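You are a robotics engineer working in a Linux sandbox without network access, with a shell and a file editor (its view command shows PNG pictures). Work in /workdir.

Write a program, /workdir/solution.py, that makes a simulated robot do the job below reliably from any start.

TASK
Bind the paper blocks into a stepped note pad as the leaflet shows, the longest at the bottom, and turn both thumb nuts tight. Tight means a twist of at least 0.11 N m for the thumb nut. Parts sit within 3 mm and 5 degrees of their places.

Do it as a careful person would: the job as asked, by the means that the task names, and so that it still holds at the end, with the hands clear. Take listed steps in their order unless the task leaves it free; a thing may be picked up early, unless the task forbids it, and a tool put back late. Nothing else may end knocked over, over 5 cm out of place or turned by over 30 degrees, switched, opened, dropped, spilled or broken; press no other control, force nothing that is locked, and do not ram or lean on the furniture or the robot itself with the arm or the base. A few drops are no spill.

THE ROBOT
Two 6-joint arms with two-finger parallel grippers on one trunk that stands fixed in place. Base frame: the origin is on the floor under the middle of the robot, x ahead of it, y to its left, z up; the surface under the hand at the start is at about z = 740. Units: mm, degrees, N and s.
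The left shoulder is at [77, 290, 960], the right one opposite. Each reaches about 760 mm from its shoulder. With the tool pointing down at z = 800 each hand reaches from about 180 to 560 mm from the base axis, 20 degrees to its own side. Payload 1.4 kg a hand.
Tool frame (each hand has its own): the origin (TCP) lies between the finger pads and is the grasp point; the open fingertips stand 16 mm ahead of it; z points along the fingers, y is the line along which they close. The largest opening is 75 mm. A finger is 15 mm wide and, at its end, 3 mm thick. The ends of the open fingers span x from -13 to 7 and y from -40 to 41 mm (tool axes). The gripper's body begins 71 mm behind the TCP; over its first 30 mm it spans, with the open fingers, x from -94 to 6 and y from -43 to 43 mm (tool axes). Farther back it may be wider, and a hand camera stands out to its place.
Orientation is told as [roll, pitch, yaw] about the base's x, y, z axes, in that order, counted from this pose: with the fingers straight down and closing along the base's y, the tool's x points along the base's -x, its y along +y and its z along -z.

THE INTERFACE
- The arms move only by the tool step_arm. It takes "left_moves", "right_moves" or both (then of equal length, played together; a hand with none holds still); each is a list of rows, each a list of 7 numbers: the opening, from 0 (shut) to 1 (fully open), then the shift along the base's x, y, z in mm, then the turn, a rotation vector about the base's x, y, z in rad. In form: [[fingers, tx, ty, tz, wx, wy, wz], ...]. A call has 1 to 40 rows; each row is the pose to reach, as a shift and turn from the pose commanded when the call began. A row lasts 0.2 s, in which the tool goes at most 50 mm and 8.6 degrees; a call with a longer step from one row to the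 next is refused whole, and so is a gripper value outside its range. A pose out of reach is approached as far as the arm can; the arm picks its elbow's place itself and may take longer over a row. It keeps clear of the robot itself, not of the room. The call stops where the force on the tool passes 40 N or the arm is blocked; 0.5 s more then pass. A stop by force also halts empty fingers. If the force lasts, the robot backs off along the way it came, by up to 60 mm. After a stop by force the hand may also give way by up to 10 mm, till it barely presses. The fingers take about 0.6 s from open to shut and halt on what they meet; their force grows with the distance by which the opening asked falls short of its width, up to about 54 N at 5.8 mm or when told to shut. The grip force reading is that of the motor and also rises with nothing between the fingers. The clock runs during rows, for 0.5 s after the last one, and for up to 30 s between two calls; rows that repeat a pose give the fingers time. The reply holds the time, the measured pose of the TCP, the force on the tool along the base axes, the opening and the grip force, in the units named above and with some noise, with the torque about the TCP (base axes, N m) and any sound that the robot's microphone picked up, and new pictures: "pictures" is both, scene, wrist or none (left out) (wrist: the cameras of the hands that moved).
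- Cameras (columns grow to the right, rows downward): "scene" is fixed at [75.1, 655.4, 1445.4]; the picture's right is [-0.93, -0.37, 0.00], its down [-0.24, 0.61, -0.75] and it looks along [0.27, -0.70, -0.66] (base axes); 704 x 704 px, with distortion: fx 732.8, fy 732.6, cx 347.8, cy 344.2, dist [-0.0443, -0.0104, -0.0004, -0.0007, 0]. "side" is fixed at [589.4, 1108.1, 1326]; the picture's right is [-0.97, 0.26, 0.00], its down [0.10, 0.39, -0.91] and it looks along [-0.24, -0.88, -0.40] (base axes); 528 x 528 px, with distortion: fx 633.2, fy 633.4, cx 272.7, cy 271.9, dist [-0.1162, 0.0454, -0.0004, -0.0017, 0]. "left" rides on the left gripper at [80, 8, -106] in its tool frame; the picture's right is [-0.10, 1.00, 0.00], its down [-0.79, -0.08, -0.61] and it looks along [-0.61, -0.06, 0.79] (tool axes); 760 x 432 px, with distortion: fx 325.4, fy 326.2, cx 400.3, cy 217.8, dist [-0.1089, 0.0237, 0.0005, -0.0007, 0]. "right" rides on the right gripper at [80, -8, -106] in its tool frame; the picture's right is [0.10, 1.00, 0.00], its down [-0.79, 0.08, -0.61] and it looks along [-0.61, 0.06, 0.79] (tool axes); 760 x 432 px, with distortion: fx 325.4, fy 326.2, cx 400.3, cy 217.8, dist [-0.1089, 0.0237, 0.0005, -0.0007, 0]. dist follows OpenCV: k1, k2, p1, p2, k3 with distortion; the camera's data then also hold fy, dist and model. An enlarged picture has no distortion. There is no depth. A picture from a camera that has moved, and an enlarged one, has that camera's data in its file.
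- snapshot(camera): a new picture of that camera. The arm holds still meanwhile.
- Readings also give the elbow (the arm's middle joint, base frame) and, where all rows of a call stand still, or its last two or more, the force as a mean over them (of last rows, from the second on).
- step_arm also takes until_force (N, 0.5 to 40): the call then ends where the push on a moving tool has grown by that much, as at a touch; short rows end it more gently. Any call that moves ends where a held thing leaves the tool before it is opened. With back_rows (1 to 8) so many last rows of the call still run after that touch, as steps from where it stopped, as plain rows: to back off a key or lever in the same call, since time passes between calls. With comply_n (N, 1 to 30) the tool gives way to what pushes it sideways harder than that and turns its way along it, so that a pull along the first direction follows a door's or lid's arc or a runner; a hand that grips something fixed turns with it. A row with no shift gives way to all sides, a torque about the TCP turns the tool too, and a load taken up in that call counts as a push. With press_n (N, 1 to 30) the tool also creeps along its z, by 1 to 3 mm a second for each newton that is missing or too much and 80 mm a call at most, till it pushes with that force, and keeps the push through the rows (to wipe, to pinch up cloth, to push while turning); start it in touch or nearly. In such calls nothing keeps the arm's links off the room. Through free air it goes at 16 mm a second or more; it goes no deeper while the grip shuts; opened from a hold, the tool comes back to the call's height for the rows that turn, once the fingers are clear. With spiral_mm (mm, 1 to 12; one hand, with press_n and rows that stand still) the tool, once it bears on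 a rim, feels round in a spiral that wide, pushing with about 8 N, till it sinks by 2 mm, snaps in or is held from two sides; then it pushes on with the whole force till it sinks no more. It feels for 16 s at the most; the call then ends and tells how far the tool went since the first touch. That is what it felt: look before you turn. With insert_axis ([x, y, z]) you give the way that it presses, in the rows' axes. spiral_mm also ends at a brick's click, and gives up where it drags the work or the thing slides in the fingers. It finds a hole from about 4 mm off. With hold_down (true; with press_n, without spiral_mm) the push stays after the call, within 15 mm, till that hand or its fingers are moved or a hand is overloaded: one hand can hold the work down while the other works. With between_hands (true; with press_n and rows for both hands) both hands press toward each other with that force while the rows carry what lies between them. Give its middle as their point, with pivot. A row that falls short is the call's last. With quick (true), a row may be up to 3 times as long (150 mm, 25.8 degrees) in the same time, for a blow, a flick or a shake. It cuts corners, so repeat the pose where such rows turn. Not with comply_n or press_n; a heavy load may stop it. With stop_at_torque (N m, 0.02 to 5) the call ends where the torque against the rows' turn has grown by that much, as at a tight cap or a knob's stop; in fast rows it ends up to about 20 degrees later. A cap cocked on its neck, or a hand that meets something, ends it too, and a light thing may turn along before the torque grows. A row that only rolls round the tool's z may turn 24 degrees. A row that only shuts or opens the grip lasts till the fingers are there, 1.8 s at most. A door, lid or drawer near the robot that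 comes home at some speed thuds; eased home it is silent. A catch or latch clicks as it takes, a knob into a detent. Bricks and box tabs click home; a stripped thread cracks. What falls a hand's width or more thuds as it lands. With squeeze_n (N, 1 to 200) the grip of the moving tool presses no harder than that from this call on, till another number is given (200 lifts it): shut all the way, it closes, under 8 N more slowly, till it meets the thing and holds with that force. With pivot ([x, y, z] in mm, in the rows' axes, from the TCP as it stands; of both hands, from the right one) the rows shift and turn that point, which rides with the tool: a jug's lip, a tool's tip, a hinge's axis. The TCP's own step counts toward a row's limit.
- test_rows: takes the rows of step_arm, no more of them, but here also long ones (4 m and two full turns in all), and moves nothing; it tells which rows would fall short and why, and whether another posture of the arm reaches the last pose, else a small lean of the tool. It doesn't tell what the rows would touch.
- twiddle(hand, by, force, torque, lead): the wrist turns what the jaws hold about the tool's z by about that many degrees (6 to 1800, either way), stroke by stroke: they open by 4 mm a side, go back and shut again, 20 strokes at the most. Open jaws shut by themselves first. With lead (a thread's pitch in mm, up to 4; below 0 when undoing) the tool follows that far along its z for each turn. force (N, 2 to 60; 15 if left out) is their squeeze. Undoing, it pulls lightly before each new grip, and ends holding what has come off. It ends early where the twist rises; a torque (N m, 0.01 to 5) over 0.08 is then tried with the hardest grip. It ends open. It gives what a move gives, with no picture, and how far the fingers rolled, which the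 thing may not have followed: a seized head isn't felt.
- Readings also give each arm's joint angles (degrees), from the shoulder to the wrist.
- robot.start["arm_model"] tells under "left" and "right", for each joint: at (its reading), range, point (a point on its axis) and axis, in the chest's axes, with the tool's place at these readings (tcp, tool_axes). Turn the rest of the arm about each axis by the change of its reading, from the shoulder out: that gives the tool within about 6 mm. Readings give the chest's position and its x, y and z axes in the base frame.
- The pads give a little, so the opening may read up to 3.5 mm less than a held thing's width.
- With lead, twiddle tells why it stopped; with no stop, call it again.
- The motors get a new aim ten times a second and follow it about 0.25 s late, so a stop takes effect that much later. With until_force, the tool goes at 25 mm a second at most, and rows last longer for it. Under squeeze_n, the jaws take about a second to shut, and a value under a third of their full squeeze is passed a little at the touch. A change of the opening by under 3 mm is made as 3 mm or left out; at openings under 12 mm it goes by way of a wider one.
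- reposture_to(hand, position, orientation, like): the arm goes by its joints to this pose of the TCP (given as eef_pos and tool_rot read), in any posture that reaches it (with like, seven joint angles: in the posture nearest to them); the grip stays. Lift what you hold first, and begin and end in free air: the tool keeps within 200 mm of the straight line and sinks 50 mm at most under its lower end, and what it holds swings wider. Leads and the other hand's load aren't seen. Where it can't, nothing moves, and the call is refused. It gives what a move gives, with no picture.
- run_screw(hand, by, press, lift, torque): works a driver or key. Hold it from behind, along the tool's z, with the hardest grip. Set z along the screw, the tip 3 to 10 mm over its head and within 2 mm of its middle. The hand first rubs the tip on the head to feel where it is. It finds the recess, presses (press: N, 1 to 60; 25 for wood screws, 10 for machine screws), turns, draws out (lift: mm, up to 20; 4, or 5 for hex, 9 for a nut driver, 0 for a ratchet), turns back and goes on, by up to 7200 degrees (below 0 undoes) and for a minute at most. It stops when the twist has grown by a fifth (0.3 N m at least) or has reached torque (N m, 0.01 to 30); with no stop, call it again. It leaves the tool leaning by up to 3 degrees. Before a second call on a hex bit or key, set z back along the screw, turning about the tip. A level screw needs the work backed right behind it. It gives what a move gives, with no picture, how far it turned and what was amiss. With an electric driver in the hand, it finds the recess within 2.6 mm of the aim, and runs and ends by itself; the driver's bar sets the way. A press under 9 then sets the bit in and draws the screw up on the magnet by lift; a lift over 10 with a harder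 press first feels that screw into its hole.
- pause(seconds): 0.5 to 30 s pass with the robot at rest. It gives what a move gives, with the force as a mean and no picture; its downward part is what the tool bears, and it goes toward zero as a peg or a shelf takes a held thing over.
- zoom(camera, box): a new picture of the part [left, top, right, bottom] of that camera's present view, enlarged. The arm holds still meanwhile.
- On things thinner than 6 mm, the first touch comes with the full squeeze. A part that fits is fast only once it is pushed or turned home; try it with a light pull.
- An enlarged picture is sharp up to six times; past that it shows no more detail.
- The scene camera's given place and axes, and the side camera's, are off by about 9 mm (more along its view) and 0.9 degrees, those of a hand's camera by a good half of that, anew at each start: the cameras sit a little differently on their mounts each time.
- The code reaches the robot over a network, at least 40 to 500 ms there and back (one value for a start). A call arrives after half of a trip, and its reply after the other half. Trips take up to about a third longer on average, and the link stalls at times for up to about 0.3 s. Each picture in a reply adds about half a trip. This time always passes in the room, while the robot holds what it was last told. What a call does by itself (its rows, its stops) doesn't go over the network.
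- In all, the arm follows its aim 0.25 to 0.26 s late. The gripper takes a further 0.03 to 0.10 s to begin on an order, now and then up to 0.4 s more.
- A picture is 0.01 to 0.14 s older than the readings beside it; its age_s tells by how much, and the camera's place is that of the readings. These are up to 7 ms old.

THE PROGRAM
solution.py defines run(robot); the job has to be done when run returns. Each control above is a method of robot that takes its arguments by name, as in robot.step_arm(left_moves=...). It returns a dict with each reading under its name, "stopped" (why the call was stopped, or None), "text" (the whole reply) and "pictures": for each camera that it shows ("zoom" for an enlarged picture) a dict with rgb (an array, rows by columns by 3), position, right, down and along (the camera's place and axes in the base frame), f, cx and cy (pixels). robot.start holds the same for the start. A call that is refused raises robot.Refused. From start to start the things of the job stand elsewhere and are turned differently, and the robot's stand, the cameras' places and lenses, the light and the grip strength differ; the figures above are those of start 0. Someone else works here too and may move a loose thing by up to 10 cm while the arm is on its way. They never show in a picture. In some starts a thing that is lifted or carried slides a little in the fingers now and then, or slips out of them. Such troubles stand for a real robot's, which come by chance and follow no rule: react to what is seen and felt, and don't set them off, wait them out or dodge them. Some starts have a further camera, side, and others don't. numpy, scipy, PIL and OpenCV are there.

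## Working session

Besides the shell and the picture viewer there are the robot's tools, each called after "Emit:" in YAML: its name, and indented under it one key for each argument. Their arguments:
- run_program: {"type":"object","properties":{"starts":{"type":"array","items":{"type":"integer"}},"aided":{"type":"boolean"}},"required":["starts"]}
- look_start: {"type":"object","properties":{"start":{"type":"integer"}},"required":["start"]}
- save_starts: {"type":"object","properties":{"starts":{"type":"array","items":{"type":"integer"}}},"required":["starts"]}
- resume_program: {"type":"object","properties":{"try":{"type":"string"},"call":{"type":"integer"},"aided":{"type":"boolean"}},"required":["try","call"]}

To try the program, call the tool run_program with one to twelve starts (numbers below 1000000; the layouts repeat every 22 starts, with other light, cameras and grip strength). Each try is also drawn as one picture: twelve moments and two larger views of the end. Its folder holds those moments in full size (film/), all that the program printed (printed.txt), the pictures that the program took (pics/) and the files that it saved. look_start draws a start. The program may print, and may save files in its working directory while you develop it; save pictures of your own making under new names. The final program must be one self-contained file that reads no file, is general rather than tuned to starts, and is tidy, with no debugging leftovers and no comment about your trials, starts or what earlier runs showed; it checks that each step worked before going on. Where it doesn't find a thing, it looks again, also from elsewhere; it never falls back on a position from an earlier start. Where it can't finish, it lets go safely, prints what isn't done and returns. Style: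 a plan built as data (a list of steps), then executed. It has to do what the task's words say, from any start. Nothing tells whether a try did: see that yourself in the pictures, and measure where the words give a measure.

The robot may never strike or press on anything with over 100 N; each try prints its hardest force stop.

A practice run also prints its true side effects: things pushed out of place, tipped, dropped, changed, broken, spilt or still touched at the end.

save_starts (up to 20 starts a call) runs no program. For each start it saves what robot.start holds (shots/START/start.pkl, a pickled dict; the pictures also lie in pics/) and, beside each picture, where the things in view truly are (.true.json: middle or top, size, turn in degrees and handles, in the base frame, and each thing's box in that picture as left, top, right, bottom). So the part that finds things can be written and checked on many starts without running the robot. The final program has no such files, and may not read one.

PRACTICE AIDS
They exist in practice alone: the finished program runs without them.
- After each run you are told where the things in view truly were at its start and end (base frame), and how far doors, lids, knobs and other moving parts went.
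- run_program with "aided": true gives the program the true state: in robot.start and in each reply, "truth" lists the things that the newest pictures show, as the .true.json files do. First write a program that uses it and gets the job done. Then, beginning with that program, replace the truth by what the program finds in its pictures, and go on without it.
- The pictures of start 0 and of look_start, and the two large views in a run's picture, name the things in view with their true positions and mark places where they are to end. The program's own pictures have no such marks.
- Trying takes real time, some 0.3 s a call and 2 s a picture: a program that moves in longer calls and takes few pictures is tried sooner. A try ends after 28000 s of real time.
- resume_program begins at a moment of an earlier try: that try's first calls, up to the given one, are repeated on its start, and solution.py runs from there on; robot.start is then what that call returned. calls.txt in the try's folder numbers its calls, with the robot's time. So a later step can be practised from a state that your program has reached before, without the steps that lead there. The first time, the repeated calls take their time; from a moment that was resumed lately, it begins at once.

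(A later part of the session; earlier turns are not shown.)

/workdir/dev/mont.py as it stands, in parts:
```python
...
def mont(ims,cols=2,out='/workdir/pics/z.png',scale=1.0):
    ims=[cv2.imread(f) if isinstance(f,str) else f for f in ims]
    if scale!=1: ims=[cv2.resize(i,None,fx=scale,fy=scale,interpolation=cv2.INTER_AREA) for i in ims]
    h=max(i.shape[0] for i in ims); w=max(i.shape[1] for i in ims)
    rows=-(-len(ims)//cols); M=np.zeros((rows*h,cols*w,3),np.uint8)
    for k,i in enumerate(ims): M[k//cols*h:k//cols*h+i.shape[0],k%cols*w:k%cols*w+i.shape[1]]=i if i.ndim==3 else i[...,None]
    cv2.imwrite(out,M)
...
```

```bash
cd /workdir; for s in 0 2 5; do echo "#### $s"; grep -n -E "^(stroke|nut|==|!!|stopped)" runs/038_start$s/log.txt | awk '/== 14/{f=1} f' | cut -c1-220; done
```

```text
#### 0
320:== 14 tighten the right thumb nut  call 576 t 1885  
322:nut #116 thumb  0.57 0.71 [ 0.  -0.1  0. ]
324:nut #117 thumb  0.59 0.64 [ 0.  -0.2  0.2]
325:stopped   stopped in row 4 (right hand): the torque grew by the amount asked; the commanded pose is now the measured one 15.00 [ 56.7 -22.4  61.1]
326:stroke   45 0.20 15.00 21.48 -0.05 [-0.6  1.1 -0.3] True [([30.0, 786.0], -101.0), ([-10.0, 786.0], -146.0)]
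327:stopped   stopped in row 3 (right hand): the torque grew by the amount asked; the commanded pose is now the measured one 14.70 [ 57.6 -22.4  61.5]
328:stroke   45 0.20 14.70 13.06 -0.05 [-0.2  1.2  0.1] True [([31.0, 787.0], -101.0), ([-9.0, 786.0], -149.0)]
329:stopped   stopped in row 3 (right hand): the torque grew by the amount asked; the commanded pose is now the measured one 14.70 [ 56.8 -23.4  60.2]
330:stroke   45 0.20 14.70 14.92 -0.05 [-1.   0.1 -1.1] True [([30.0, 786.0], -102.0), ([-10.0, 786.0], -150.0)]
331:stroke   45 0.45 14.80 108.57 0.17 [-0.5  0.2 -3.2] False [([29.0, 786.0], -103.0), ([-11.0, 786.0], -175.0)]
332:stopped   stopped in row 15 (right hand): the held thing left the tool; the commanded pose is now the measured one 0.00 [ 69.2 -18.3  69.2]
333:stroke   45 0.45 0.00 106.10 0.01 [14.7  0.9  8.2] True [([30.0, 786.0], -102.0), ([-10.0, 786.0], -176.0)]
334:!!   could not tighten the right thumb nut: stopped in row 15 (right hand): the held thing left the tool; the commanded pose is now the measured one
336:nut #118 thumb  0.60 0.68 [-0.4  0.6  0.2]
338:nut #119 thumb  0.61 0.64 [-0.5  0.4  0.4]
339:stopped   stopped in row 3 (right hand): the torque grew by the amount asked; the commanded pose is now the measured one 14.70 [ 57.6 -23.6  61.5]
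340:stroke   45 0.20 14.70 9.97 -0.06 [-0.4  0.1 -0.1] True [([31.0, 787.0], -101.0), ([-9.0, 786.0], -175.0)]
341:stopped   stopped in row 3 (right hand): the torque grew by the amount asked; the commanded pose is now the measured one 14.70 [ 57.7 -23.1  61.5]
342:stroke   45 0.20 14.70 10.61 -0.05 [-0.4  0.5 -0.1] True [([31.0, 786.0], -101.0), ([-9.0, 786.0], -176.0)]
343:stopped   stopped in row 3 (right hand): the torque grew by the amount asked; the commanded pose is now the measured one 14.70 [ 57.2 -24.1  61.1]
344:stroke   45 0.20 14.70 10.72 -0.07 [-0.8 -0.6 -0.5] True [([31.0, 787.0], -101.0), ([-9.0, 786.0], -176.0)]
345:stroke   45 0.45 14.80 108.05 0.22 [-1.7  0.1 -1. ] False [([29.0, 786.0], -103.0), ([-11.0, 786.0], -180.0)]
346:stroke   45 0.45 14.70 108.24 0.19 [-2.   0.7 -1.1] False [([29.0, 786.0], -103.0), ([-11.0, 786.0], 177.0)]
347:stopped   stopped in row 3 (right hand): the torque grew by the amount asked; the commanded pose is now the measured one 14.70 [ 57.5 -22.1  59.6]
348:stroke   45 0.20 14.70 15.10 -0.04 [-0.3  1.6 -1.6] True [([30.0, 786.0], -102.0), ([-10.0, 786.0], 178.0)]
349:stopped   stopped in row 3 (right hand): the torque grew by the amount asked; the commanded pose is now the measured one 14.70 [ 57.  -24.4  61.7]
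350:stroke   45 0.13 14.70 12.48 -0.06 [-1.1 -0.8  0.5] True [([31.0, 787.0], -101.0), ([-9.0, 786.0], 179.0)]
352:nut #120 thumb  0.63 0.66 [-0.   0.7  0.3]
353:== 15 tighten the left thumb nut  call 652 t 2115  
355:nut #121 thumb  0.57 0.73 [-0.4  0.8  0.5]
357:nut #122 thumb  0.65 0.75 [-0.3  0.9  0.6]
358:stopped   stopped in row 13 (left hand): the torque grew by the amount asked; the commanded pose is now the measured one 14.80 [58.8 23.5 56.5]
359:stroke   45 0.20 14.80 83.69 0.00 [ 1.7  0.2 -5.3] True [([31.0, 786.0], 175.0), ([-9.0, 786.0], 179.0)]
360:stopped   stopped in row 3 (left hand): the torque grew by the amount asked; the commanded pose is now the measured one 14.70 [54.5 20.3 60. ]
361:stroke   45 0.20 14.70 14.31 -0.03 [-0.7  0.7 -1.7] True [([30.0, 786.0], 175.0), ([-10.0, 786.0], 179.0)]
362:stopped   stopped in row 3 (left hand): the torque grew by the amount asked; the commanded pose is now the measured one 14.70 [56.5 19.5 61.9]
363:stroke   45 0.20 14.70 3.51 -0.12 [1.  0.9 0.3] True [([30.0, 787.0], 178.0), ([-10.0, 786.0], 179.0)]
364:stroke   45 0.45 14.80 108.36 0.25 [ 1.2  0.1 -2.4] False [([29.0, 786.0], 148.0), ([-11.0, 786.0], 177.0)]
365:stroke   45 0.45 14.70 107.88 0.21 [0.5 2.9 0.6] False [([29.0, 786.0], 145.0), ([-11.0, 786.0], 177.0)]
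366:stopped   stopped in row 3 (left hand): the torque grew by the amount asked; the commanded pose is now the measured one 14.70 [54.1 20.2 60.6]
367:stroke   45 0.20 14.70 12.27 -0.08 [-1.3  0.9 -0.6] True [([31.0, 786.0], 146.0), ([-9.0, 786.0], 179.0)]
368:stopped   stopped in row 3 (left hand): the torque grew by the amount asked; the commanded pose is now the measured one 14.70 [54.7 20.  60.8]
369:stroke   45 0.13 14.70 10.45 -0.13 [-0.7  0.8 -0.4] True [([31.0, 786.0], 146.0), ([-9.0, 786.0], 179.0)]
371:nut #123 thumb  0.59 0.50 [-0.4  0.9  0.4]
372:== 16 tighten the right thumb nut  call 697 t 2238  
374:nut #124 thumb  0.59 0.72 [-0.5  0.4  1.1]
376:nut #125 thumb  0.59 0.66 [0.  0.9 0.7]
377:stopped   stopped in row 3 (right hand): the torque grew by the amount asked; the commanded pose is now the measured one 14.70 [ 56.3 -24.8  60.7]
378:stroke   45 0.20 14.70 16.15 -0.02 [-1.3 -1.4 -1.2] True [([30.0, 786.0], 146.0), ([-10.0, 786.0], 178.0)]
379:stopped   stopped in row 3 (right hand): the torque grew by the amount asked; the commanded pose is now the measured one 14.70 [ 56.  -24.3  60.6]
380:stroke   45 0.20 14.70 16.78 -0.03 [-1.8 -0.8 -1.3] True [([30.0, 786.0], 146.0), ([-10.0, 786.0], 178.0)]
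381:stopped   stopped in row 3 (right hand): the torque grew by the amount asked; the commanded pose is now the measured one 14.70 [ 56.8 -23.5  61.6]
382:stroke   45 0.20 14.70 17.00 0.03 [-1.1 -0.  -0.3] True [([30.0, 786.0], 145.0), ([-10.0, 786.0], 178.0)]
383:stroke   45 0.45 14.60 109.02 0.14 [ 1.1 -0.3 -0.1] False [([29.0, 786.0], 144.0), ([-11.0, 786.0], 173.0)]
384:stopped   stopped in row 16 (right hand): the held thing left the tool; the commanded pose is now the measured one 0.00 [ 69.5 -19.9  69.6]
385:stroke   45 0.45 0.00 109.44 0.00 [14.1 -0.6  8. ] True [([31.0, 786.0], 146.0), ([-9.0, 786.0], 174.0)]
386:!!   could not tighten the right thumb nut: stopped in row 16 (right hand): the held thing left the tool; the commanded pose is now the measured one
388:nut #126 thumb  0.59 0.66 [-0.3  0.8  0.6]
390:nut #127 thumb  0.59 0.67 [-0.3  0.7  0.6]
391:stopped   stopped in row 3 (right hand): the torque grew by the amount asked; the commanded pose is now the measured one 14.80 [ 57.9 -23.5  61.2]
392:stroke   45 0.20 14.80 4.36 -0.09 [-0.4  0.7 -0.5] True [([31.0, 786.0], 146.0), ([-9.0, 786.0], 174.0)]
393:stopped   stopped in row 5 (right hand): the torque grew by the amount asked; the commanded pose is now the measured one 14.80 [ 57.4 -22.1  61.8]
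394:stroke   45 0.20 14.80 23.32 -0.08 [0.2 1.1 0. ] True [([31.0, 786.0], 146.0), ([-9.0, 786.0], 173.0)]
395:stopped   stopped in row 3 (right hand): the torque grew by the amount asked; the commanded pose is now the measured one 14.80 [ 58.7 -24.   61.2]
396:stroke   45 0.20 14.80 3.46 -0.14 [ 0.2 -0.3 -0.5] True [([31.0, 786.0], 146.0), ([-9.0, 786.0], 173.0)]
397:stroke   45 0.45 14.80 108.66 0.11 [-4.9  1.   0.5] False [([29.0, 786.0], 144.0), ([-11.0, 786.0], 170.0)]
398:stroke   45 0.45 14.80 108.36 0.13 [-5.5  1.1  0. ] False [([29.0, 786.0], 144.0), ([-11.0, 786.0], 168.0)]
399:stopped   stopped in row 2 (right hand): the torque grew by the amount asked; the commanded pose is now the measured one 14.80 [ 58.5 -21.6  61.5]
400:stroke   45 0.20 14.80 1.29 -0.03 [-0.1  2.2  0.2] True [([31.0, 786.0], 146.0), ([-9.0, 786.0], 169.0)]
401:stopped   stopped in row 2 (right hand): the torque grew by the amount asked; the commanded pose is now the measured one 14.80 [ 58.5 -25.1  59.9]
402:stroke   45 0.13 14.80 2.65 -0.04 [-0.  -1.4 -1.3] True [([31.0, 786.0], 146.0), ([-9.0, 786.0], 169.0)]
404:nut #128 thumb  0.63 0.52 [-0.1  1.   0.1]
405:== 17 take the hands clear  call 774 t 2424  
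406:!!   done
#### 2
347:== 14 tighten the right thumb nut  call 618 t 1673  
349:nut #124 thumb  0.63 0.65 [-0.2 -0.7  0.1]
351:nut #125 thumb  0.61 0.64 [-0.1 -0.6  0.1]
352:stopped   stopped in row 4 (right hand): the torque grew by the amount asked; the commanded pose is now the measured one 14.90 [ 56.3 -24.8  61. ]
353:stroke   45 0.20 14.90 17.84 -0.05 [0.1 1.  0.2] True [([-60.0, 786.0], -151.0), ([-20.0, 786.0], 106.0)]
354:stopped   stopped in row 3 (right hand): the torque grew by the amount asked; the commanded pose is now the measured one 14.60 [ 56.6 -24.5  60.6]
355:stroke   45 0.20 14.60 15.41 -0.02 [ 0.2  1.4 -0.2] True [([-60.0, 786.0], -155.0), ([-20.0, 786.0], 106.0)]
356:stopped   stopped in row 3 (right hand): the torque grew by the amount asked; the commanded pose is now the measured one 14.90 [ 56.3 -25.3  58.9]
357:stroke   45 0.20 14.90 16.90 -0.02 [ 0.1  0.4 -1.9] True [([-60.0, 786.0], -156.0), ([-20.0, 786.0], 106.0)]
358:stroke   45 0.45 14.90 108.37 0.21 [-3.3  0.5  0.2] False [([-61.0, 786.0], -180.0), ([-21.0, 786.0], 105.0)]
359:stroke   45 0.45 14.90 108.67 0.14 [-2.   0.2 -0. ] False [([-61.0, 786.0], 178.0), ([-21.0, 786.0], 105.0)]
360:stopped   stopped in row 3 (right hand): the torque grew by the amount asked; the commanded pose is now the measured one 14.90 [ 57.1 -24.6  60.2]
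361:stroke   45 0.20 14.90 12.53 -0.02 [ 0.5  1.5 -0.5] True [([-60.0, 786.0], 179.0), ([-20.0, 786.0], 106.0)]
362:stopped   stopped in row 3 (right hand): the torque grew by the amount asked; the commanded pose is now the measured one 14.60 [ 57.5 -26.2  60.7]
363:stroke   45 0.13 14.60 8.20 -0.08 [ 0.3  0.  -0. ] True [([-59.0, 786.0], 180.0), ([-19.0, 786.0], 106.0)]
365:nut #126 thumb  0.65 0.64 [-0.1  0.9  0.3]
366:== 15 tighten the left thumb nut  call 662 t 1779  
368:nut #127 thumb  0.64 0.65 [-0.7  0.8  0.4]
370:nut #128 thumb  0.65 0.60 [-0.6  0.9  0.1]
371:stopped   stopped in row 8 (right hand): the torque grew by the amount asked; the commanded pose is now the measured one 14.90 [53.6 16.9 60.1]
372:stroke   45 0.20 14.90 45.06 -0.07 [ 0.8  0.8 -0.5] True [([-59.0, 786.0], 180.0), ([-19.0, 786.0], 80.0)]
373:stopped   stopped in row 4 (right hand): the torque grew by the amount asked; the commanded pose is now the measured one 14.60 [54.2 12.6 60.5]
374:stroke   45 0.20 14.60 19.90 -0.01 [-0.9 -1.3 -0. ] True [([-60.0, 786.0], 179.0), ([-20.0, 786.0], 78.0)]
375:stopped   stopped in row 4 (right hand): the torque grew by the amount asked; the commanded pose is now the measured one 14.90 [55.8 15.4 58.2]
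376:stroke   45 0.20 14.90 18.22 -0.01 [ 0.7  1.7 -2.2] True [([-60.0, 786.0], 179.0), ([-20.0, 786.0], 78.0)]
377:stroke   45 0.45 14.90 92.70 0.12 [ 0.3 -0.4  0.5] False [([-61.0, 786.0], 178.0), ([-21.0, 786.0], 70.0)]
378:stroke   45 0.45 14.90 92.68 0.13 [-0.2 -0.1 -1.6] False [([-61.0, 786.0], 178.0), ([-21.0, 786.0], 64.0)]
379:stopped   stopped in row 3 (right hand): the torque grew by the amount asked; the commanded pose is now the measured one 14.90 [57.4 13.  57.8]
380:stroke   45 0.20 14.90 3.22 -0.03 [ 0.3 -0.  -2.7] True [([-60.0, 786.0], 179.0), ([-20.0, 786.0], 65.0)]
381:stopped   stopped in row 2 (right hand): the torque grew by the amount asked; the commanded pose is now the measured one 14.90 [57.6 13.8 61.2]
382:stroke   45 0.13 14.90 2.70 -0.06 [0.4 0.8 0.7] True [([-59.0, 786.0], 180.0), ([-19.0, 786.0], 65.0)]
384:nut #129 thumb  0.64 0.47 [-0.5  0.6 -0. ]
385:== 16 tighten the right thumb nut  call 706 t 1880  
387:nut #130 thumb  0.64 0.73 [-0.2  0.6  0.4]
389:nut #131 thumb  0.64 0.65 [-0.1  0.5  0.4]
390:stopped   stopped in row 3 (right hand): the torque grew by the amount asked; the commanded pose is now the measured one 14.90 [ 55.6 -25.9  60.4]
391:stroke   45 0.20 14.90 13.42 0.12 [-1.1 -0.1 -0.8] True [([-60.0, 786.0], 179.0), ([-20.0, 786.0], 65.0)]
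392:stopped   stopped in row 3 (right hand): the torque grew by the amount asked; the commanded pose is now the measured one 14.90 [ 56.7 -25.8  60.9]
393:stroke   45 0.20 14.90 13.15 -0.04 [ 0.1  0.2 -0.1] True [([-60.0, 786.0], 179.0), ([-20.0, 786.0], 65.0)]
394:stopped   stopped in row 3 (right hand): the torque grew by the amount asked; the commanded pose is now the measured one 14.90 [ 57.1 -25.2  59.7]
395:stroke   45 0.20 14.90 12.17 -0.04 [ 0.4  0.8 -1.4] True [([-60.0, 786.0], 179.0), ([-20.0, 786.0], 65.0)]
396:stroke   45 0.45 14.30 109.21 0.13 [ 7.6 -3.4  0.7] False [([-61.0, 786.0], 176.0), ([-21.0, 786.0], 64.0)]
397:stopped   stopped in row 15 (right hand): the held thing left the tool; the commanded pose is now the measured one 0.00 [ 65.1 -20.5  70.4]
398:stroke   45 0.45 0.00 105.35 -0.03 [13.4 -2.2  9.9] True [([-59.0, 786.0], 174.0), ([-19.0, 786.0], 65.0)]
399:!!   could not tighten the right thumb nut: stopped in row 15 (right hand): the held thing left the tool; the commanded pose is now the measured one
401:nut #132 thumb  0.66 0.59 [-0.2  0.8  0.3]
403:nut #133 thumb  0.69 0.61 [-0.4  0.9  0.4]
404:stopped   stopped in row 3 (right hand): the torque grew by the amount asked; the commanded pose is now the measured one 14.60 [ 56.1 -25.6  59.3]
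405:stroke   45 0.20 14.60 17.00 -0.04 [ 0.   0.  -1.8] True [([-60.0, 786.0], 174.0), ([-20.0, 786.0], 65.0)]
406:stopped   stopped in row 4 (right hand): the torque grew by the amount asked; the commanded pose is now the measured one 14.90 [ 56.1 -25.9  60.2]
407:stroke   45 0.20 14.90 17.83 -0.07 [-0.2 -0.3 -0.9] True [([-60.0, 786.0], 174.0), ([-20.0, 786.0], 65.0)]
408:stopped   stopped in row 4 (right hand): the torque grew by the amount asked; the commanded pose is now the measured one 14.90 [ 56.7 -23.5  61.4]
409:stroke   45 0.20 14.90 18.01 -0.02 [0.6 2.3 0.4] True [([-60.0, 786.0], 174.0), ([-20.0, 786.0], 65.0)]
410:stroke   45 0.45 14.60 109.27 0.09 [-1.9  0.  -0.4] False [([-61.0, 786.0], 171.0), ([-21.0, 786.0], 64.0)]
411:stopped   stopped in row 15 (right hand): the held thing left the tool; the commanded pose is now the measured one 0.00 [ 66.8 -19.   70.8]
412:stroke   45 0.45 0.00 105.81 -0.03 [13.9 -1.  10. ] True [([-59.0, 786.0], 171.0), ([-19.0, 786.0], 65.0)]
413:!!   could not tighten the right thumb nut: stopped in row 15 (right hand): the held thing left the tool; the commanded pose is now the measured one
415:nut #134 thumb  0.59 0.60 [-0.3  0.7  0.6]
417:nut #135 thumb  0.64 0.63 [-0.5  0.2  0.7]
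418:stopped   stopped in row 4 (right hand): the torque grew by the amount asked; the commanded pose is now the measured one 14.90 [ 56.4 -23.9  58.4]
419:stroke   45 0.20 14.90 20.12 0.00 [ 0.7  1.8 -2.9] True [([-60.0, 786.0], 171.0), ([-20.0, 786.0], 65.0)]
420:stopped   stopped in row 4 (right hand): the torque grew by the amount asked; the commanded pose is now the measured one 14.90 [ 56.6 -25.6  61.4]
421:stroke   45 0.20 14.90 22.30 -0.06 [ 0.8 -0.2  0. ] True [([-60.0, 786.0], 170.0), ([-20.0, 786.0], 65.0)]
422:stopped   stopped in row 4 (right hand): the torque grew by the amount asked; the commanded pose is now the measured one 14.90 [ 56.7 -23.5  61.3]
423:stroke   45 0.20 14.90 21.36 -0.04 [ 1.  2. -0.] True [([-60.0, 786.0], 170.0), ([-20.0, 786.0], 65.0)]
424:stroke   45 0.45 14.60 109.01 0.12 [-2.1  0.1  0.3] False [([-60.0, 786.0], 167.0), ([-21.0, 786.0], 64.0)]
425:stroke   45 0.45 14.90 109.67 0.11 [ 1.4 -0.4 -1.4] False [([-60.0, 787.0], 166.0), ([-20.0, 786.0], 64.0)]
426:stopped   stopped in row 5 (right hand): the torque grew by the amount asked; the commanded pose is now the measured one 14.90 [ 54.9 -25.2  60.5]
427:stroke   45 0.20 14.90 25.45 -0.07 [-0.5 -0.2 -0.4] True [([-60.0, 787.0], 167.0), ([-20.0, 786.0], 65.0)]
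428:stopped   stopped in row 2 (right hand): the torque grew by the amount asked; the commanded pose is now the measured one 14.90 [ 58.4 -26.2  60.5]
429:stroke   45 0.13 14.90 2.60 -0.05 [ 0.6  0.3 -0.2] True [([-59.0, 786.0], 168.0), ([-19.0, 786.0], 66.0)]
431:nut #136 thumb  0.71 0.64 [-0.1  1.   0.1]
432:== 17 take the hands clear  call 814 t 2123  
433:!!   done
#### 5
320:== 14 tighten the right thumb nut  call 577 t 1713  
322:nut #114 thumb  0.64 0.40 [-0.6  1.5  1. ]
324:nut #115 thumb  0.67 0.27 [-0.4  0.5  0.7]
325:stroke   45 0.20 14.90 79.87 0.11 [ 0.7 -0.9 -4.3] False [([81.0, 787.0], -55.0), ([41.0, 787.0], 106.0)]
326:stroke   45 0.20 14.90 79.83 0.07 [ 0.7 -2.5  0.1] False [([80.0, 787.0], -56.0), ([40.0, 786.0], 26.0)]
327:stroke   45 0.20 14.60 79.29 0.16 [ 0.4 -1.4 -2.1] False [([79.0, 787.0], -56.0), ([39.0, 786.0], -49.0)]
328:stopped   stopped in row 3 (left hand): the torque grew by the amount asked; the commanded pose is now the measured one 14.90 [ 52.1 -20.6  58.5]
329:stroke   45 0.20 14.90 9.62 -0.04 [ 1.3  0.  -1.8] True [([81.0, 787.0], -54.0), ([41.0, 786.0], -58.0)]
330:stopped   stopped in row 3 (left hand): the torque grew by the amount asked; the commanded pose is now the measured one 14.60 [ 51.9 -20.9  60.3]
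331:stroke   45 0.20 14.60 4.83 -0.03 [0.9 0.4 0.1] True [([81.0, 787.0], -54.0), ([41.0, 786.0], -64.0)]
332:stopped   stopped in row 3 (left hand): the torque grew by the amount asked; the commanded pose is now the measured one 14.90 [ 51.  -20.8  57.8]
333:stroke   45 0.20 14.90 7.74 -0.08 [ 0.1 -0.  -2.5] True [([81.0, 787.0], -54.0), ([41.0, 786.0], -67.0)]
334:stroke   45 0.45 14.60 79.27 0.08 [-1.5  1.5 -0.2] False [([79.0, 787.0], -56.0), ([39.0, 786.0], -83.0)]
335:stroke   45 0.45 14.60 78.85 0.15 [-0.5  0.3  1.2] False [([79.0, 787.0], -56.0), ([39.0, 786.0], -85.0)]
336:stopped   stopped in row 2 (left hand): the torque grew by the amount asked; the commanded pose is now the measured one 14.90 [ 51.6 -21.2  60.7]
337:stroke   45 0.20 14.90 1.80 -0.03 [0.6 0.5 0.5] True [([81.0, 787.0], -55.0), ([41.0, 786.0], -83.0)]
338:stopped   stopped in row 2 (left hand): the torque grew by the amount asked; the commanded pose is now the measured one 14.90 [ 52.2 -21.7  56.2]
339:stroke   45 0.13 14.90 3.16 -0.13 [ 1.1 -0.2 -4. ] True [([81.0, 787.0], -54.0), ([41.0, 786.0], -83.0)]
341:nut #116 thumb  0.55 0.25 [0.3 0.4 3.9]
342:!!   could not tighten the right thumb nut: the thumb nut is not on its post
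344:nut #117 thumb  0.63 0.37 [0.2 1.6 0.4]
346:nut #118 thumb  0.67 0.28 [0.4 1.3 0. ]
347:stopped   stopped in row 3 (left hand): the torque grew by the amount asked; the commanded pose is now the measured one 14.90 [ 53.8 -20.7  59.4]
348:stroke   45 0.20 14.90 3.36 -0.05 [ 2.9  0.8 -0.8] True [([81.0, 787.0], -54.0), ([41.0, 786.0], -84.0)]
349:stopped   stopped in row 3 (left hand): the torque grew by the amount asked; the commanded pose is now the measured one 14.90 [ 51.8 -21.   56.3]
350:stroke   45 0.20 14.90 4.97 -0.10 [ 0.9  0.1 -3.9] True [([81.0, 787.0], -54.0), ([41.0, 786.0], -84.0)]
351:stopped   stopped in row 2 (left hand): the torque grew by the amount asked; the commanded pose is now the measured one 14.90 [ 50.4 -21.6  60.5]
352:stroke   45 0.20 14.90 2.72 -0.12 [-0.6 -0.1  0.4] True [([81.0, 787.0], -54.0), ([41.0, 786.0], -85.0)]
353:stroke   45 0.45 14.60 78.83 0.16 [-1.5  2.   1.6] False [([79.0, 787.0], -56.0), ([39.0, 786.0], -89.0)]
354:stroke   45 0.45 14.40 78.95 0.17 [-2.5  3.7  0.8] False [([79.0, 787.0], -56.0), ([39.0, 786.0], -90.0)]
355:stopped   stopped in row 2 (left hand): the torque grew by the amount asked; the commanded pose is now the measured one 14.90 [ 51.8 -21.6  57.3]
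356:stroke   45 0.20 14.90 2.78 -0.06 [ 0.7 -0.1 -2.9] True [([81.0, 787.0], -54.0), ([41.0, 786.0], -89.0)]
357:stopped   stopped in row 2 (left hand): the torque grew by the amount asked; the commanded pose is now the measured one 14.60 [ 50.8 -21.4  60.8]
358:stroke   45 0.13 14.60 3.27 -0.04 [-0.2  0.1  0.6] True [([80.0, 787.0], -55.0), ([40.0, 786.0], -89.0)]
360:nut #119 thumb  0.70 0.27 [-0.3  0.7  0.2]
361:== 15 tighten the left thumb nut  call 680 t 2007  
363:nut #120 thumb  0.64 0.56 [-0.6  0.8  1.2]
365:nut #121 thumb  0.67 0.52 [-1.   0.6  1.4]
366:stroke   45 0.20 14.60 93.42 0.03 [ 0.8 -1.2 -1.1] False [([81.0, 788.0], -147.0), ([41.0, 787.0], -89.0)]
367:stroke   45 0.20 14.60 93.66 0.01 [ 0.4 -1.1 -1.5] False [([80.0, 787.0], 119.0), ([40.0, 786.0], -90.0)]
368:stroke   45 0.20 14.90 93.75 0.06 [ 0.6 -1.6 -1. ] False [([80.0, 786.0], 26.0), ([40.0, 786.0], -90.0)]
369:stopped   stopped in row 9 (left hand): the torque grew by the amount asked; the commanded pose is now the measured one 14.60 [54.4 22.7 60.9]
370:stroke   45 0.20 14.60 58.91 -0.07 [ 2.3 -2.1  0.1] True [([79.0, 786.0], -16.0), ([39.0, 786.0], -90.0)]
371:stopped   stopped in row 3 (left hand): the torque grew by the amount asked; the commanded pose is now the measured one 14.60 [51.8 18.  60.6]
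372:stroke   45 0.20 14.60 3.96 -0.03 [ 0.4  0.9 -0.2] True [([81.0, 786.0], -21.0), ([41.0, 786.0], -89.0)]
373:stopped   stopped in row 3 (left hand): the torque grew by the amount asked; the commanded pose is now the measured one 14.60 [53.1 18.3 61.3]
374:stroke   45 0.20 14.60 6.06 -0.16 [1.9 0.9 0.5] True [([81.0, 786.0], -25.0), ([41.0, 786.0], -89.0)]
375:stroke   45 0.45 14.60 92.47 0.18 [-1.4  2.  -0. ] False [([79.0, 786.0], -37.0), ([39.0, 786.0], -90.0)]
376:stroke   45 0.45 14.90 92.93 0.14 [-0.   0.6 -0.2] False [([79.0, 786.0], -39.0), ([39.0, 786.0], -90.0)]
377:stopped   stopped in row 2 (left hand): the torque grew by the amount asked; the commanded pose is now the measured one 14.90 [51.3 17.7 59.4]
378:stroke   45 0.20 14.90 3.14 -0.02 [-0.2  0.7 -1. ] True [([81.0, 786.0], -38.0), ([41.0, 786.0], -89.0)]
379:stopped   stopped in row 2 (left hand): the torque grew by the amount asked; the commanded pose is now the measured one 14.90 [52.8 18.5 60.6]
380:stroke   45 0.13 14.90 3.04 -0.12 [1.4 1.6 0.3] True [([81.0, 786.0], -37.0), ([41.0, 786.0], -89.0)]
382:nut #122 thumb  0.68 0.29 [-0.6  1.1  0.2]
383:== 16 tighten the right thumb nut  call 739 t 2177  
385:nut #123 thumb  0.58 0.36 [0.2 1.5 0.4]
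387:nut #124 thumb  0.60 0.36 [0.1 1.3 0.1]
388:stopped   stopped in row 3 (left hand): the torque grew by the amount asked; the commanded pose is now the measured one 14.60 [ 53.5 -21.   59.7]
389:stroke   45 0.20 14.60 3.82 -0.08 [ 2.6  0.4 -0.6] True [([81.0, 786.0], -38.0), ([41.0, 786.0], -89.0)]
390:stopped   stopped in row 3 (left hand): the torque grew by the amount asked; the commanded pose is now the measured one 14.90 [ 50.9 -22.3  59. ]
391:stroke   45 0.20 14.90 4.46 0.02 [-0.  -0.9 -1.3] True [([81.0, 786.0], -38.0), ([41.0, 786.0], -89.0)]
392:stopped   stopped in row 3 (left hand): the torque grew by the amount asked; the commanded pose is now the measured one 14.90 [ 53.3 -21.3  60.4]
393:stroke   45 0.20 14.90 4.56 -0.10 [2.4 0.1 0.1] True [([81.0, 786.0], -37.0), ([41.0, 786.0], -89.0)]
394:stroke   45 0.45 14.60 78.42 0.19 [-2.2  2.6  0.1] False [([79.0, 786.0], -39.0), ([39.0, 786.0], -94.0)]
395:stroke   45 0.45 14.90 78.63 0.18 [-0.8  0.5 -0.5] False [([79.0, 786.0], -39.0), ([39.0, 786.0], -95.0)]
396:stopped   stopped in row 3 (left hand): the torque grew by the amount asked; the commanded pose is now the measured one 14.60 [ 52.3 -20.7  59.7]
397:stroke   45 0.20 14.60 6.24 -0.07 [ 1.4  0.3 -0.4] True [([81.0, 786.0], -37.0), ([41.0, 786.0], -94.0)]
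398:stopped   stopped in row 3 (left hand): the torque grew by the amount asked; the commanded pose is now the measured one 14.60 [ 51.4 -21.1  60.4]
399:stroke   45 0.13 14.60 4.99 -0.12 [0.4 0.2 0.2] True [([81.0, 786.0], -37.0), ([41.0, 786.0], -94.0)]
401:nut #125 thumb  0.70 0.30 [-0.4  1.3  0.3]
402:== 17 take the hands clear  call 783 t 2263  
403:!!   done
```

```bash
cd /workdir; grep -v -E "creep|sides|^stroke   15" runs/038_start13/log.txt | awk '/== 6/{f=1} f' | cut -c1-210
```

```text
== 6 put the yellow paper block on the posts  call 163 t 420  
identify #52 yellow True share 0.69 col 0.92 marks 0.55 [  44.5 -267.    14.1] -4.57 0.12
  down #53 yellow 0.83 [-0.5  0.3  0.1] 0.88
grip  yellow right 55.50 15.00 [-8.   0.  -4.5]
inspect #54 yellow 0.59 0.80 slip [-0.1 -0.4  0.   0.  -0.1  0.4] at [58.4  1.3 60.6 -0.1 -0.3  0.6]
inspect #55 yellow 0.59 0.79 slip [-0.1  0.3  0.1  0.2  0.2  0.3] at [58.4 -0.3 53.7  0.7 -0.5  0.3]
inspect #56 yellow 0.61 0.81 slip [-0.  -0.   0.   0.1  0.  -0. ] at [58.6 -0.2 42.5  0.2  0.4  0.3]
seated #57 yellow 0.55 0.89 [ 0.5 -0.5 -0.2 -0.2 -0.1  0.4]
!!   could not put the yellow paper block on the posts: the yellow paper block does not lie flat on the stack
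seated #58 yellow 0.78 0.90 [-0.9 -0.3  0.1  0.1 -1.   0.6]
== 7 put the orange paper block on the posts  call 192 t 460  
identify #59 orange True share 0.73 col 0.83 marks 0.44 [-107.7  105.    13.9] -1.25 0.04
  down #60 orange 0.81 [0.2 0.1 1. ] 0.74
grip  orange right 55.20 15.00 [-12.    0.   -4.5]
inspect #61 orange 0.59 0.79 slip [-0.2 -0.1 -3.3  0.7  4.8  0.2] at [58.9 -2.8 53.5  0.5  4.8 -0.3]
inspect #62 orange 0.71 0.79 slip [ 0.2  0.1 -0.1 -0.   0.2  0. ] at [57.9 -0.2 53.   0.6 -0.4  0.1]
inspect #63 orange 0.69 0.81 slip [ 0.  -0.1  0.1  0.1  0.   0. ] at [58.2 -0.1 41.1 -0.1  0.6  0.1]
seated #64 orange 0.79 0.85 [-0.7 -0.3  0.2  0.  -0.4  0.6]
== 8 put the red paper block on the posts  call 217 t 489  
identify #65 red pa True share 0.73 col 0.81 marks 0.53 [-104.7 -186.1   14.1] 0.48 0.68
  down #66 red pa 0.80 [-1.6  0.9  0.6] 0.67
grip  red pa right 55.50 15.00 [-16.    0.   -4.5]
inspect #67 red pa 0.60 0.81 slip [-0.4 -0.2  0.4  0.1  0.1  0.2] at [59.6 -2.  60.6  0.1 -0.2 -0.1]
inspect #68 red pa 0.61 0.80 slip [0.1 0.  0.  0.1 0.1 0. ] at [58.6 -0.1 53.2  0.3 -0.7  0.1]
inspect #69 red pa 0.69 0.80 slip [-0.1 -0.   0.2  0.   0.1  0. ] at [58.3  0.  41.9 -0.4  0.6  0.2]
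seated #70 red pa 0.79 0.78 [-0.1 -0.3  0.3 -0.1 -0.3  0.5]
== 9 put the pink paper block on the posts  call 242 t 521  
identify #71 pink p True share 0.73 col 0.55 marks 0.42 [ 57.6 268.6  14.1] -0.78 0.09
  down #72 pink p 0.79 [-0.6 -0.3  0.4] 0.69
grip  pink p left 55.50 33.00 [-4.   0.  -4.5]
inspect #73 pink p 0.70 0.76 slip [-0.8  0.2  0.1  0.1  0.2 -0. ] at [56.2 -1.2 60.8  0.3 -0.1 -0.2]
inspect #74 pink p 0.71 0.76 slip [-0.1  0.   0.   0.1  0.1  0. ] at [59.  -0.7 53.9 -0.1 -0.3 -0.1]
inspect #75 pink p 0.70 0.76 slip [ 0.2 -0.   0.   0.   0.1 -0. ] at [59.   0.9 42.8  0.7  0.7 -0.1]
seated #76 pink p 0.81 0.46 [ 0.8  0.  -0.2 -0.1 -0.3  0.7]
== 10 put the front cover on the posts  call 268 t 557  
identify #77 front  True share 0.73 col 0.71 marks 0.53 [-95.8 185.6  14. ] 0.86 0.04
  down #78 front  0.79 [ 0.  -0.2  0.9] 0.67
grip  front  right 55.50 27.00 [-4.   0.  -4.5]
inspect #79 front  0.66 0.48 slip [ 1.  -0.2 -0.3  0.2 -0.2  0.3] at [61.5 -1.3 61.5  0.4 -0.5  0. ]
!!   could not put the front cover on the posts: the front cover is not made out between the fingers
inspect #80 front  0.59 0.63 slip [1.1 0.1 0.3 0.2 0.1 0.1] at [ -6.5 -98.1  23.5   0.3   0.3   0.3]
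identify #81 front  True share 0.59 col 0.85 marks 0.16 [ -31.5 -100.9    3.9] 0.02 0.70
  down #82 front  0.53 [0.1 0.7 0.8] 0.75
grip  front  right 55.20 18.00 [-12.    0.    0.6]
inspect #83 front  0.58 0.66 slip [-1.  -0.1  0.8 -0.2 -1.1  0.1] at [57.2  1.1 61.4 -0.4 -1.2  0.5]
inspect #84 front  0.60 0.65 slip [-0.1 -0.   0.  -0.1 -0.1 -0. ] at [57.6 -1.2 52.7  0.5 -1.  -0.2]
inspect #85 front  0.59 0.68 slip [-0.1 -0.   0.9  0.1 -4.2  0.1] at [59.2  0.2 43.4 -0.1 -4.1 -0.1]
seated #86 front  0.74 0.82 [ 0.2 -0.5  0.6 -0.2 -1.3  0.1]
== 11 put the binding bar on the posts  call 313 t 623  
identify #87 bindin True share 0.62 col 0.55 marks 0.64 [-144.3  -45.3    0.7] 94.77 0.10
  down #88 bindin 0.72 [-0.4 -0.6 -0. ] 0.81
grip  bindin right 55.20 24.00 [-2.5  0.   0.7]
inspect #89 bindin 0.64 0.64 slip [ 3.   0.1 -1.9 -0.4 -0.7 -0.3] at [61.8 -0.6 58.1 -0.2 -0.6 -0.1]
inspect #90 bindin 0.52 0.68 slip [-0.9  0.1  0.6 -0.   0.7  0. ] at [58.1 -1.1 53.6  0.1 -0.1 -0. ]
inspect #91 bindin 0.53 0.65 slip [ 2.9 -0.2 -2.  -0.  -1.7 -0. ] at [62.7 -0.2 39.8 -0.5 -1.   0.2]
inspect #92 bindin 0.57 0.73 slip [-3.9 -0.   2.8 -0.   2.6  0.1] at [55.2 -0.9 55.9  0.6  1.9  0.3]
inspect #93 bindin 0.53 0.54 slip [ 0.6  0.2  0.   0.2 -0.1  0.3] at [59.3  0.8 42.9  0.4  2.5  0.6]
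!!   could not put the binding bar on the posts: the binding bar is not made out between the fingers
inspect #94 bindin 0.58 0.73 slip [-1.3  0.4  0.5  0.1  0.8  0.2] at [-12.1  99.7  23.7   0.1   0.8   0.4]
identify #95 bindin True share 0.78 col 0.88 marks 0.41 [ -8.1 100.8   3.9] 0.59 0.35
  down #96 bindin 0.72 [1.  0.2 1.7] 0.81
  down #97 bindin 0.74 [ 0.5 -0.3  0.1] 0.78
grip  bindin right 55.20 24.00 [-2.5  0.   0.7]
inspect #98 bindin 0.65 0.78 slip [ 1.   0.  -0.6 -0.   0.2 -0.7] at [61.8 -1.5 61.3  0.   0.1 -1. ]
inspect #99 bindin 0.54 0.68 slip [ 0.7  0.  -0.7  0.1 -1.2  0.5] at [59.8 -0.7 55.6  0.6 -2.2  0.4]
inspect #100 bindin 0.52 0.68 slip [-0.6  0.1  0.5  0.2  0.9 -0.2] at [59.   0.9 44.   0.3 -0.4  0.4]
inspect #101 bindin 0.53 0.64 slip [ 3.3 -0.1 -2.3 -0.1 -2.1 -0.1] at [61.9 -0.7 50.1  0.4 -3.  -0.1]
inspect #102 bindin 0.54 0.77 slip [-3.4  0.1  2.7 -0.1  2.5  0. ] at [55.6  0.  45.9 -0.6  1.   0. ]
inspect #103 bindin 0.56 0.73 slip [-0.5 -0.4 -0.1 -0.1  0.1 -0.1] at [58.3  0.2 50.6  0.5 -0.6 -0. ]
inspect #104 bindin 0.53 0.79 slip [ 0.5  0.1  0.1 -0.1 -0.  -0.2] at [59.1  0.1 44.  -0.2  0.6 -0.3]
inspect #105 bindin 0.54 0.69 slip [ 0.5  0.2 -0.4 -0.2 -0.6 -0.3] at [58.7  0.5 54.   0.3 -1.5  0.1]
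inspect #106 bindin 0.52 0.71 slip [-0.5 -0.   0.4  0.2  0.5  0.3] at [59.1  0.3 43.2 -0.  -0.1  0.2]
seated #107 bindin 0.81 0.94 [-0.1 -0.4  0.2 -0.1  0.4  0.5]
== 12 screw the left thumb nut down  call 399 t 762  
identify #108 thumb  True share 0.70 col 0.87 marks 0.75 [-121.8    3.5    0.9] -0.00 0.01
  down #109 thumb  0.75 [-1.9 -0.6  0.4] 0.82
grip  thumb  right 14.90 27.00 [-2.   0.   5.5]
inspect #110 thumb  0.67 0.73 slip [ 1.2 -0.2 -0.6 -0.5  0.8  0. ] at [61.9 22.5 58.8 -0.6  0.2 39.8]
inspect #111 thumb  0.66 0.76 slip [-0.1 -0.   0.2 -0.2 -0.3 -0. ] at [59.6 18.9 54.2 -0.1 -0.8 40. ]
inspect #112 thumb  0.67 0.70 slip [-0.6  0.2  0.2  0.1  0.2  0. ] at [58.6 19.4 44.4 -0.2  0.9 40.3]
nut #113 thumb  0.52 0.67 [-0.1 -0.4  5.2]
!!   could not screw the left thumb nut down: the thumb nut is not on its post
nut #114 thumb  0.51 0.76 [-0.4  0.2  5.5]
identify #115 thumb  False share 0.50 col 0.65 marks 0.37 [83.5 36.7  8. ] -0.00 0.01
identify #116 thumb  False share 0.82 col 0.93 marks 0.66 [-187.8   37.8    0. ] -0.00 0.00
identify #117 thumb  False share 0.78 col 0.78 marks 0.66 [-188.    38.2   -0. ] -0.00 0.00
identify #118 thumb  False share 0.79 col 0.84 marks 0.80 [-187.8   38.    -0. ] -0.01 0.01
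identify #119 thumb  False share 0.49 col 0.55 marks 0.37 [81.5 40.1  8. ] -0.00 0.01
identify #120 thumb  True share 0.52 col 0.71 marks 0.14 [85.5 11.5  8. ] -0.00 0.02
identify #121 thumb  True share 0.78 col 0.74 marks 0.41 [62.7 16.6 39. ] -0.01 0.01
identify #122 thumb  True share 0.76 col 0.75 marks 0.50 [56.7 19.4 46. ] -0.01 0.01
  down #123 thumb  0.74 [ 0.2 -0.5  1. ] 0.66
grip  thumb  right 14.90 27.00 [-2.   0.   5.5]
inspect #124 thumb  0.67 0.72 slip [ 3.6  0.1 -0.7  0.7 -4.4  0. ] at [58.4 19.3 54.6  1.8 -3.  39.6]
inspect #125 thumb  0.68 0.71 slip [ 0.1  0.  -0.4 -0.1 -1.9  0. ] at [59.  19.2 52.3  0.7 -2.2 39.9]
inspect #126 thumb  0.69 0.71 slip [ 0.1 -0.2  0.3 -0.9 -0.  -0. ] at [60.4 19.6 51.4 -0.4 -1.7 40.1]
inspect #127 thumb  0.69 0.54 slip [ 0.6 -0.6  0.1 -0.  -1.6 -0. ] at [58.7 19.1 51.7  0.2 -1.7 40. ]
!!   could not screw the left thumb nut down: the thumb nut is not made out between the fingers
inspect #128 thumb  0.53 0.73 slip [-0.7 -0.1 -0.2 -1.   5.5  0.1] at [ 23.3 102.5  59.   -1.1  -4.6  40.1]
identify #129 thumb  True share 0.65 col 0.71 marks 0.23 [ 61.7 110.4  14. ] -0.00 0.00
identify #130 thumb  True share 0.61 col 0.54 marks 0.20 [ 75.3 103.6   4. ] -0.00 0.01
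!!   could not screw the left thumb nut down: there is no way to take the thumb nut
```

```bash
cd /workdir; cat dev/mont.py; python3 - <<'E'
import sys; sys.path.insert(0,'dev')
import cv2
from mont import mont
ims=[cv2.imread(f'runs/038_start13/dbg/{n:03d}.jpg') for n in (79,91,92,113)]
print([i.shape for i in ims])
mont(ims,cols=1)
E
```

```text
import cv2,sys,numpy as np
def mont(ims,cols=2,out='/workdir/pics/z.png',scale=1.0):
    ims=[cv2.imread(f) if isinstance(f,str) else f for f in ims]
    if scale!=1: ims=[cv2.resize(i,None,fx=scale,fy=scale,interpolation=cv2.INTER_AREA) for i in ims]
    h=max(i.shape[0] for i in ims); w=max(i.shape[1] for i in ims)
    rows=-(-len(ims)//cols); M=np.zeros((rows*h,cols*w,3),np.uint8)
    for k,i in enumerate(ims): M[k//cols*h:k//cols*h+i.shape[0],k%cols*w:k%cols*w+i.shape[1]]=i if i.ndim==3 else i[...,None]
    cv2.imwrite(out,M)
if __name__=='__main__':
    d=sys.argv[1]; mont([f'{d}/pics/{n}.png' for n in sys.argv[2:]])
[(434, 1520, 3), (434, 1520, 3), (434, 1520, 3), (434, 1520, 3)]
```

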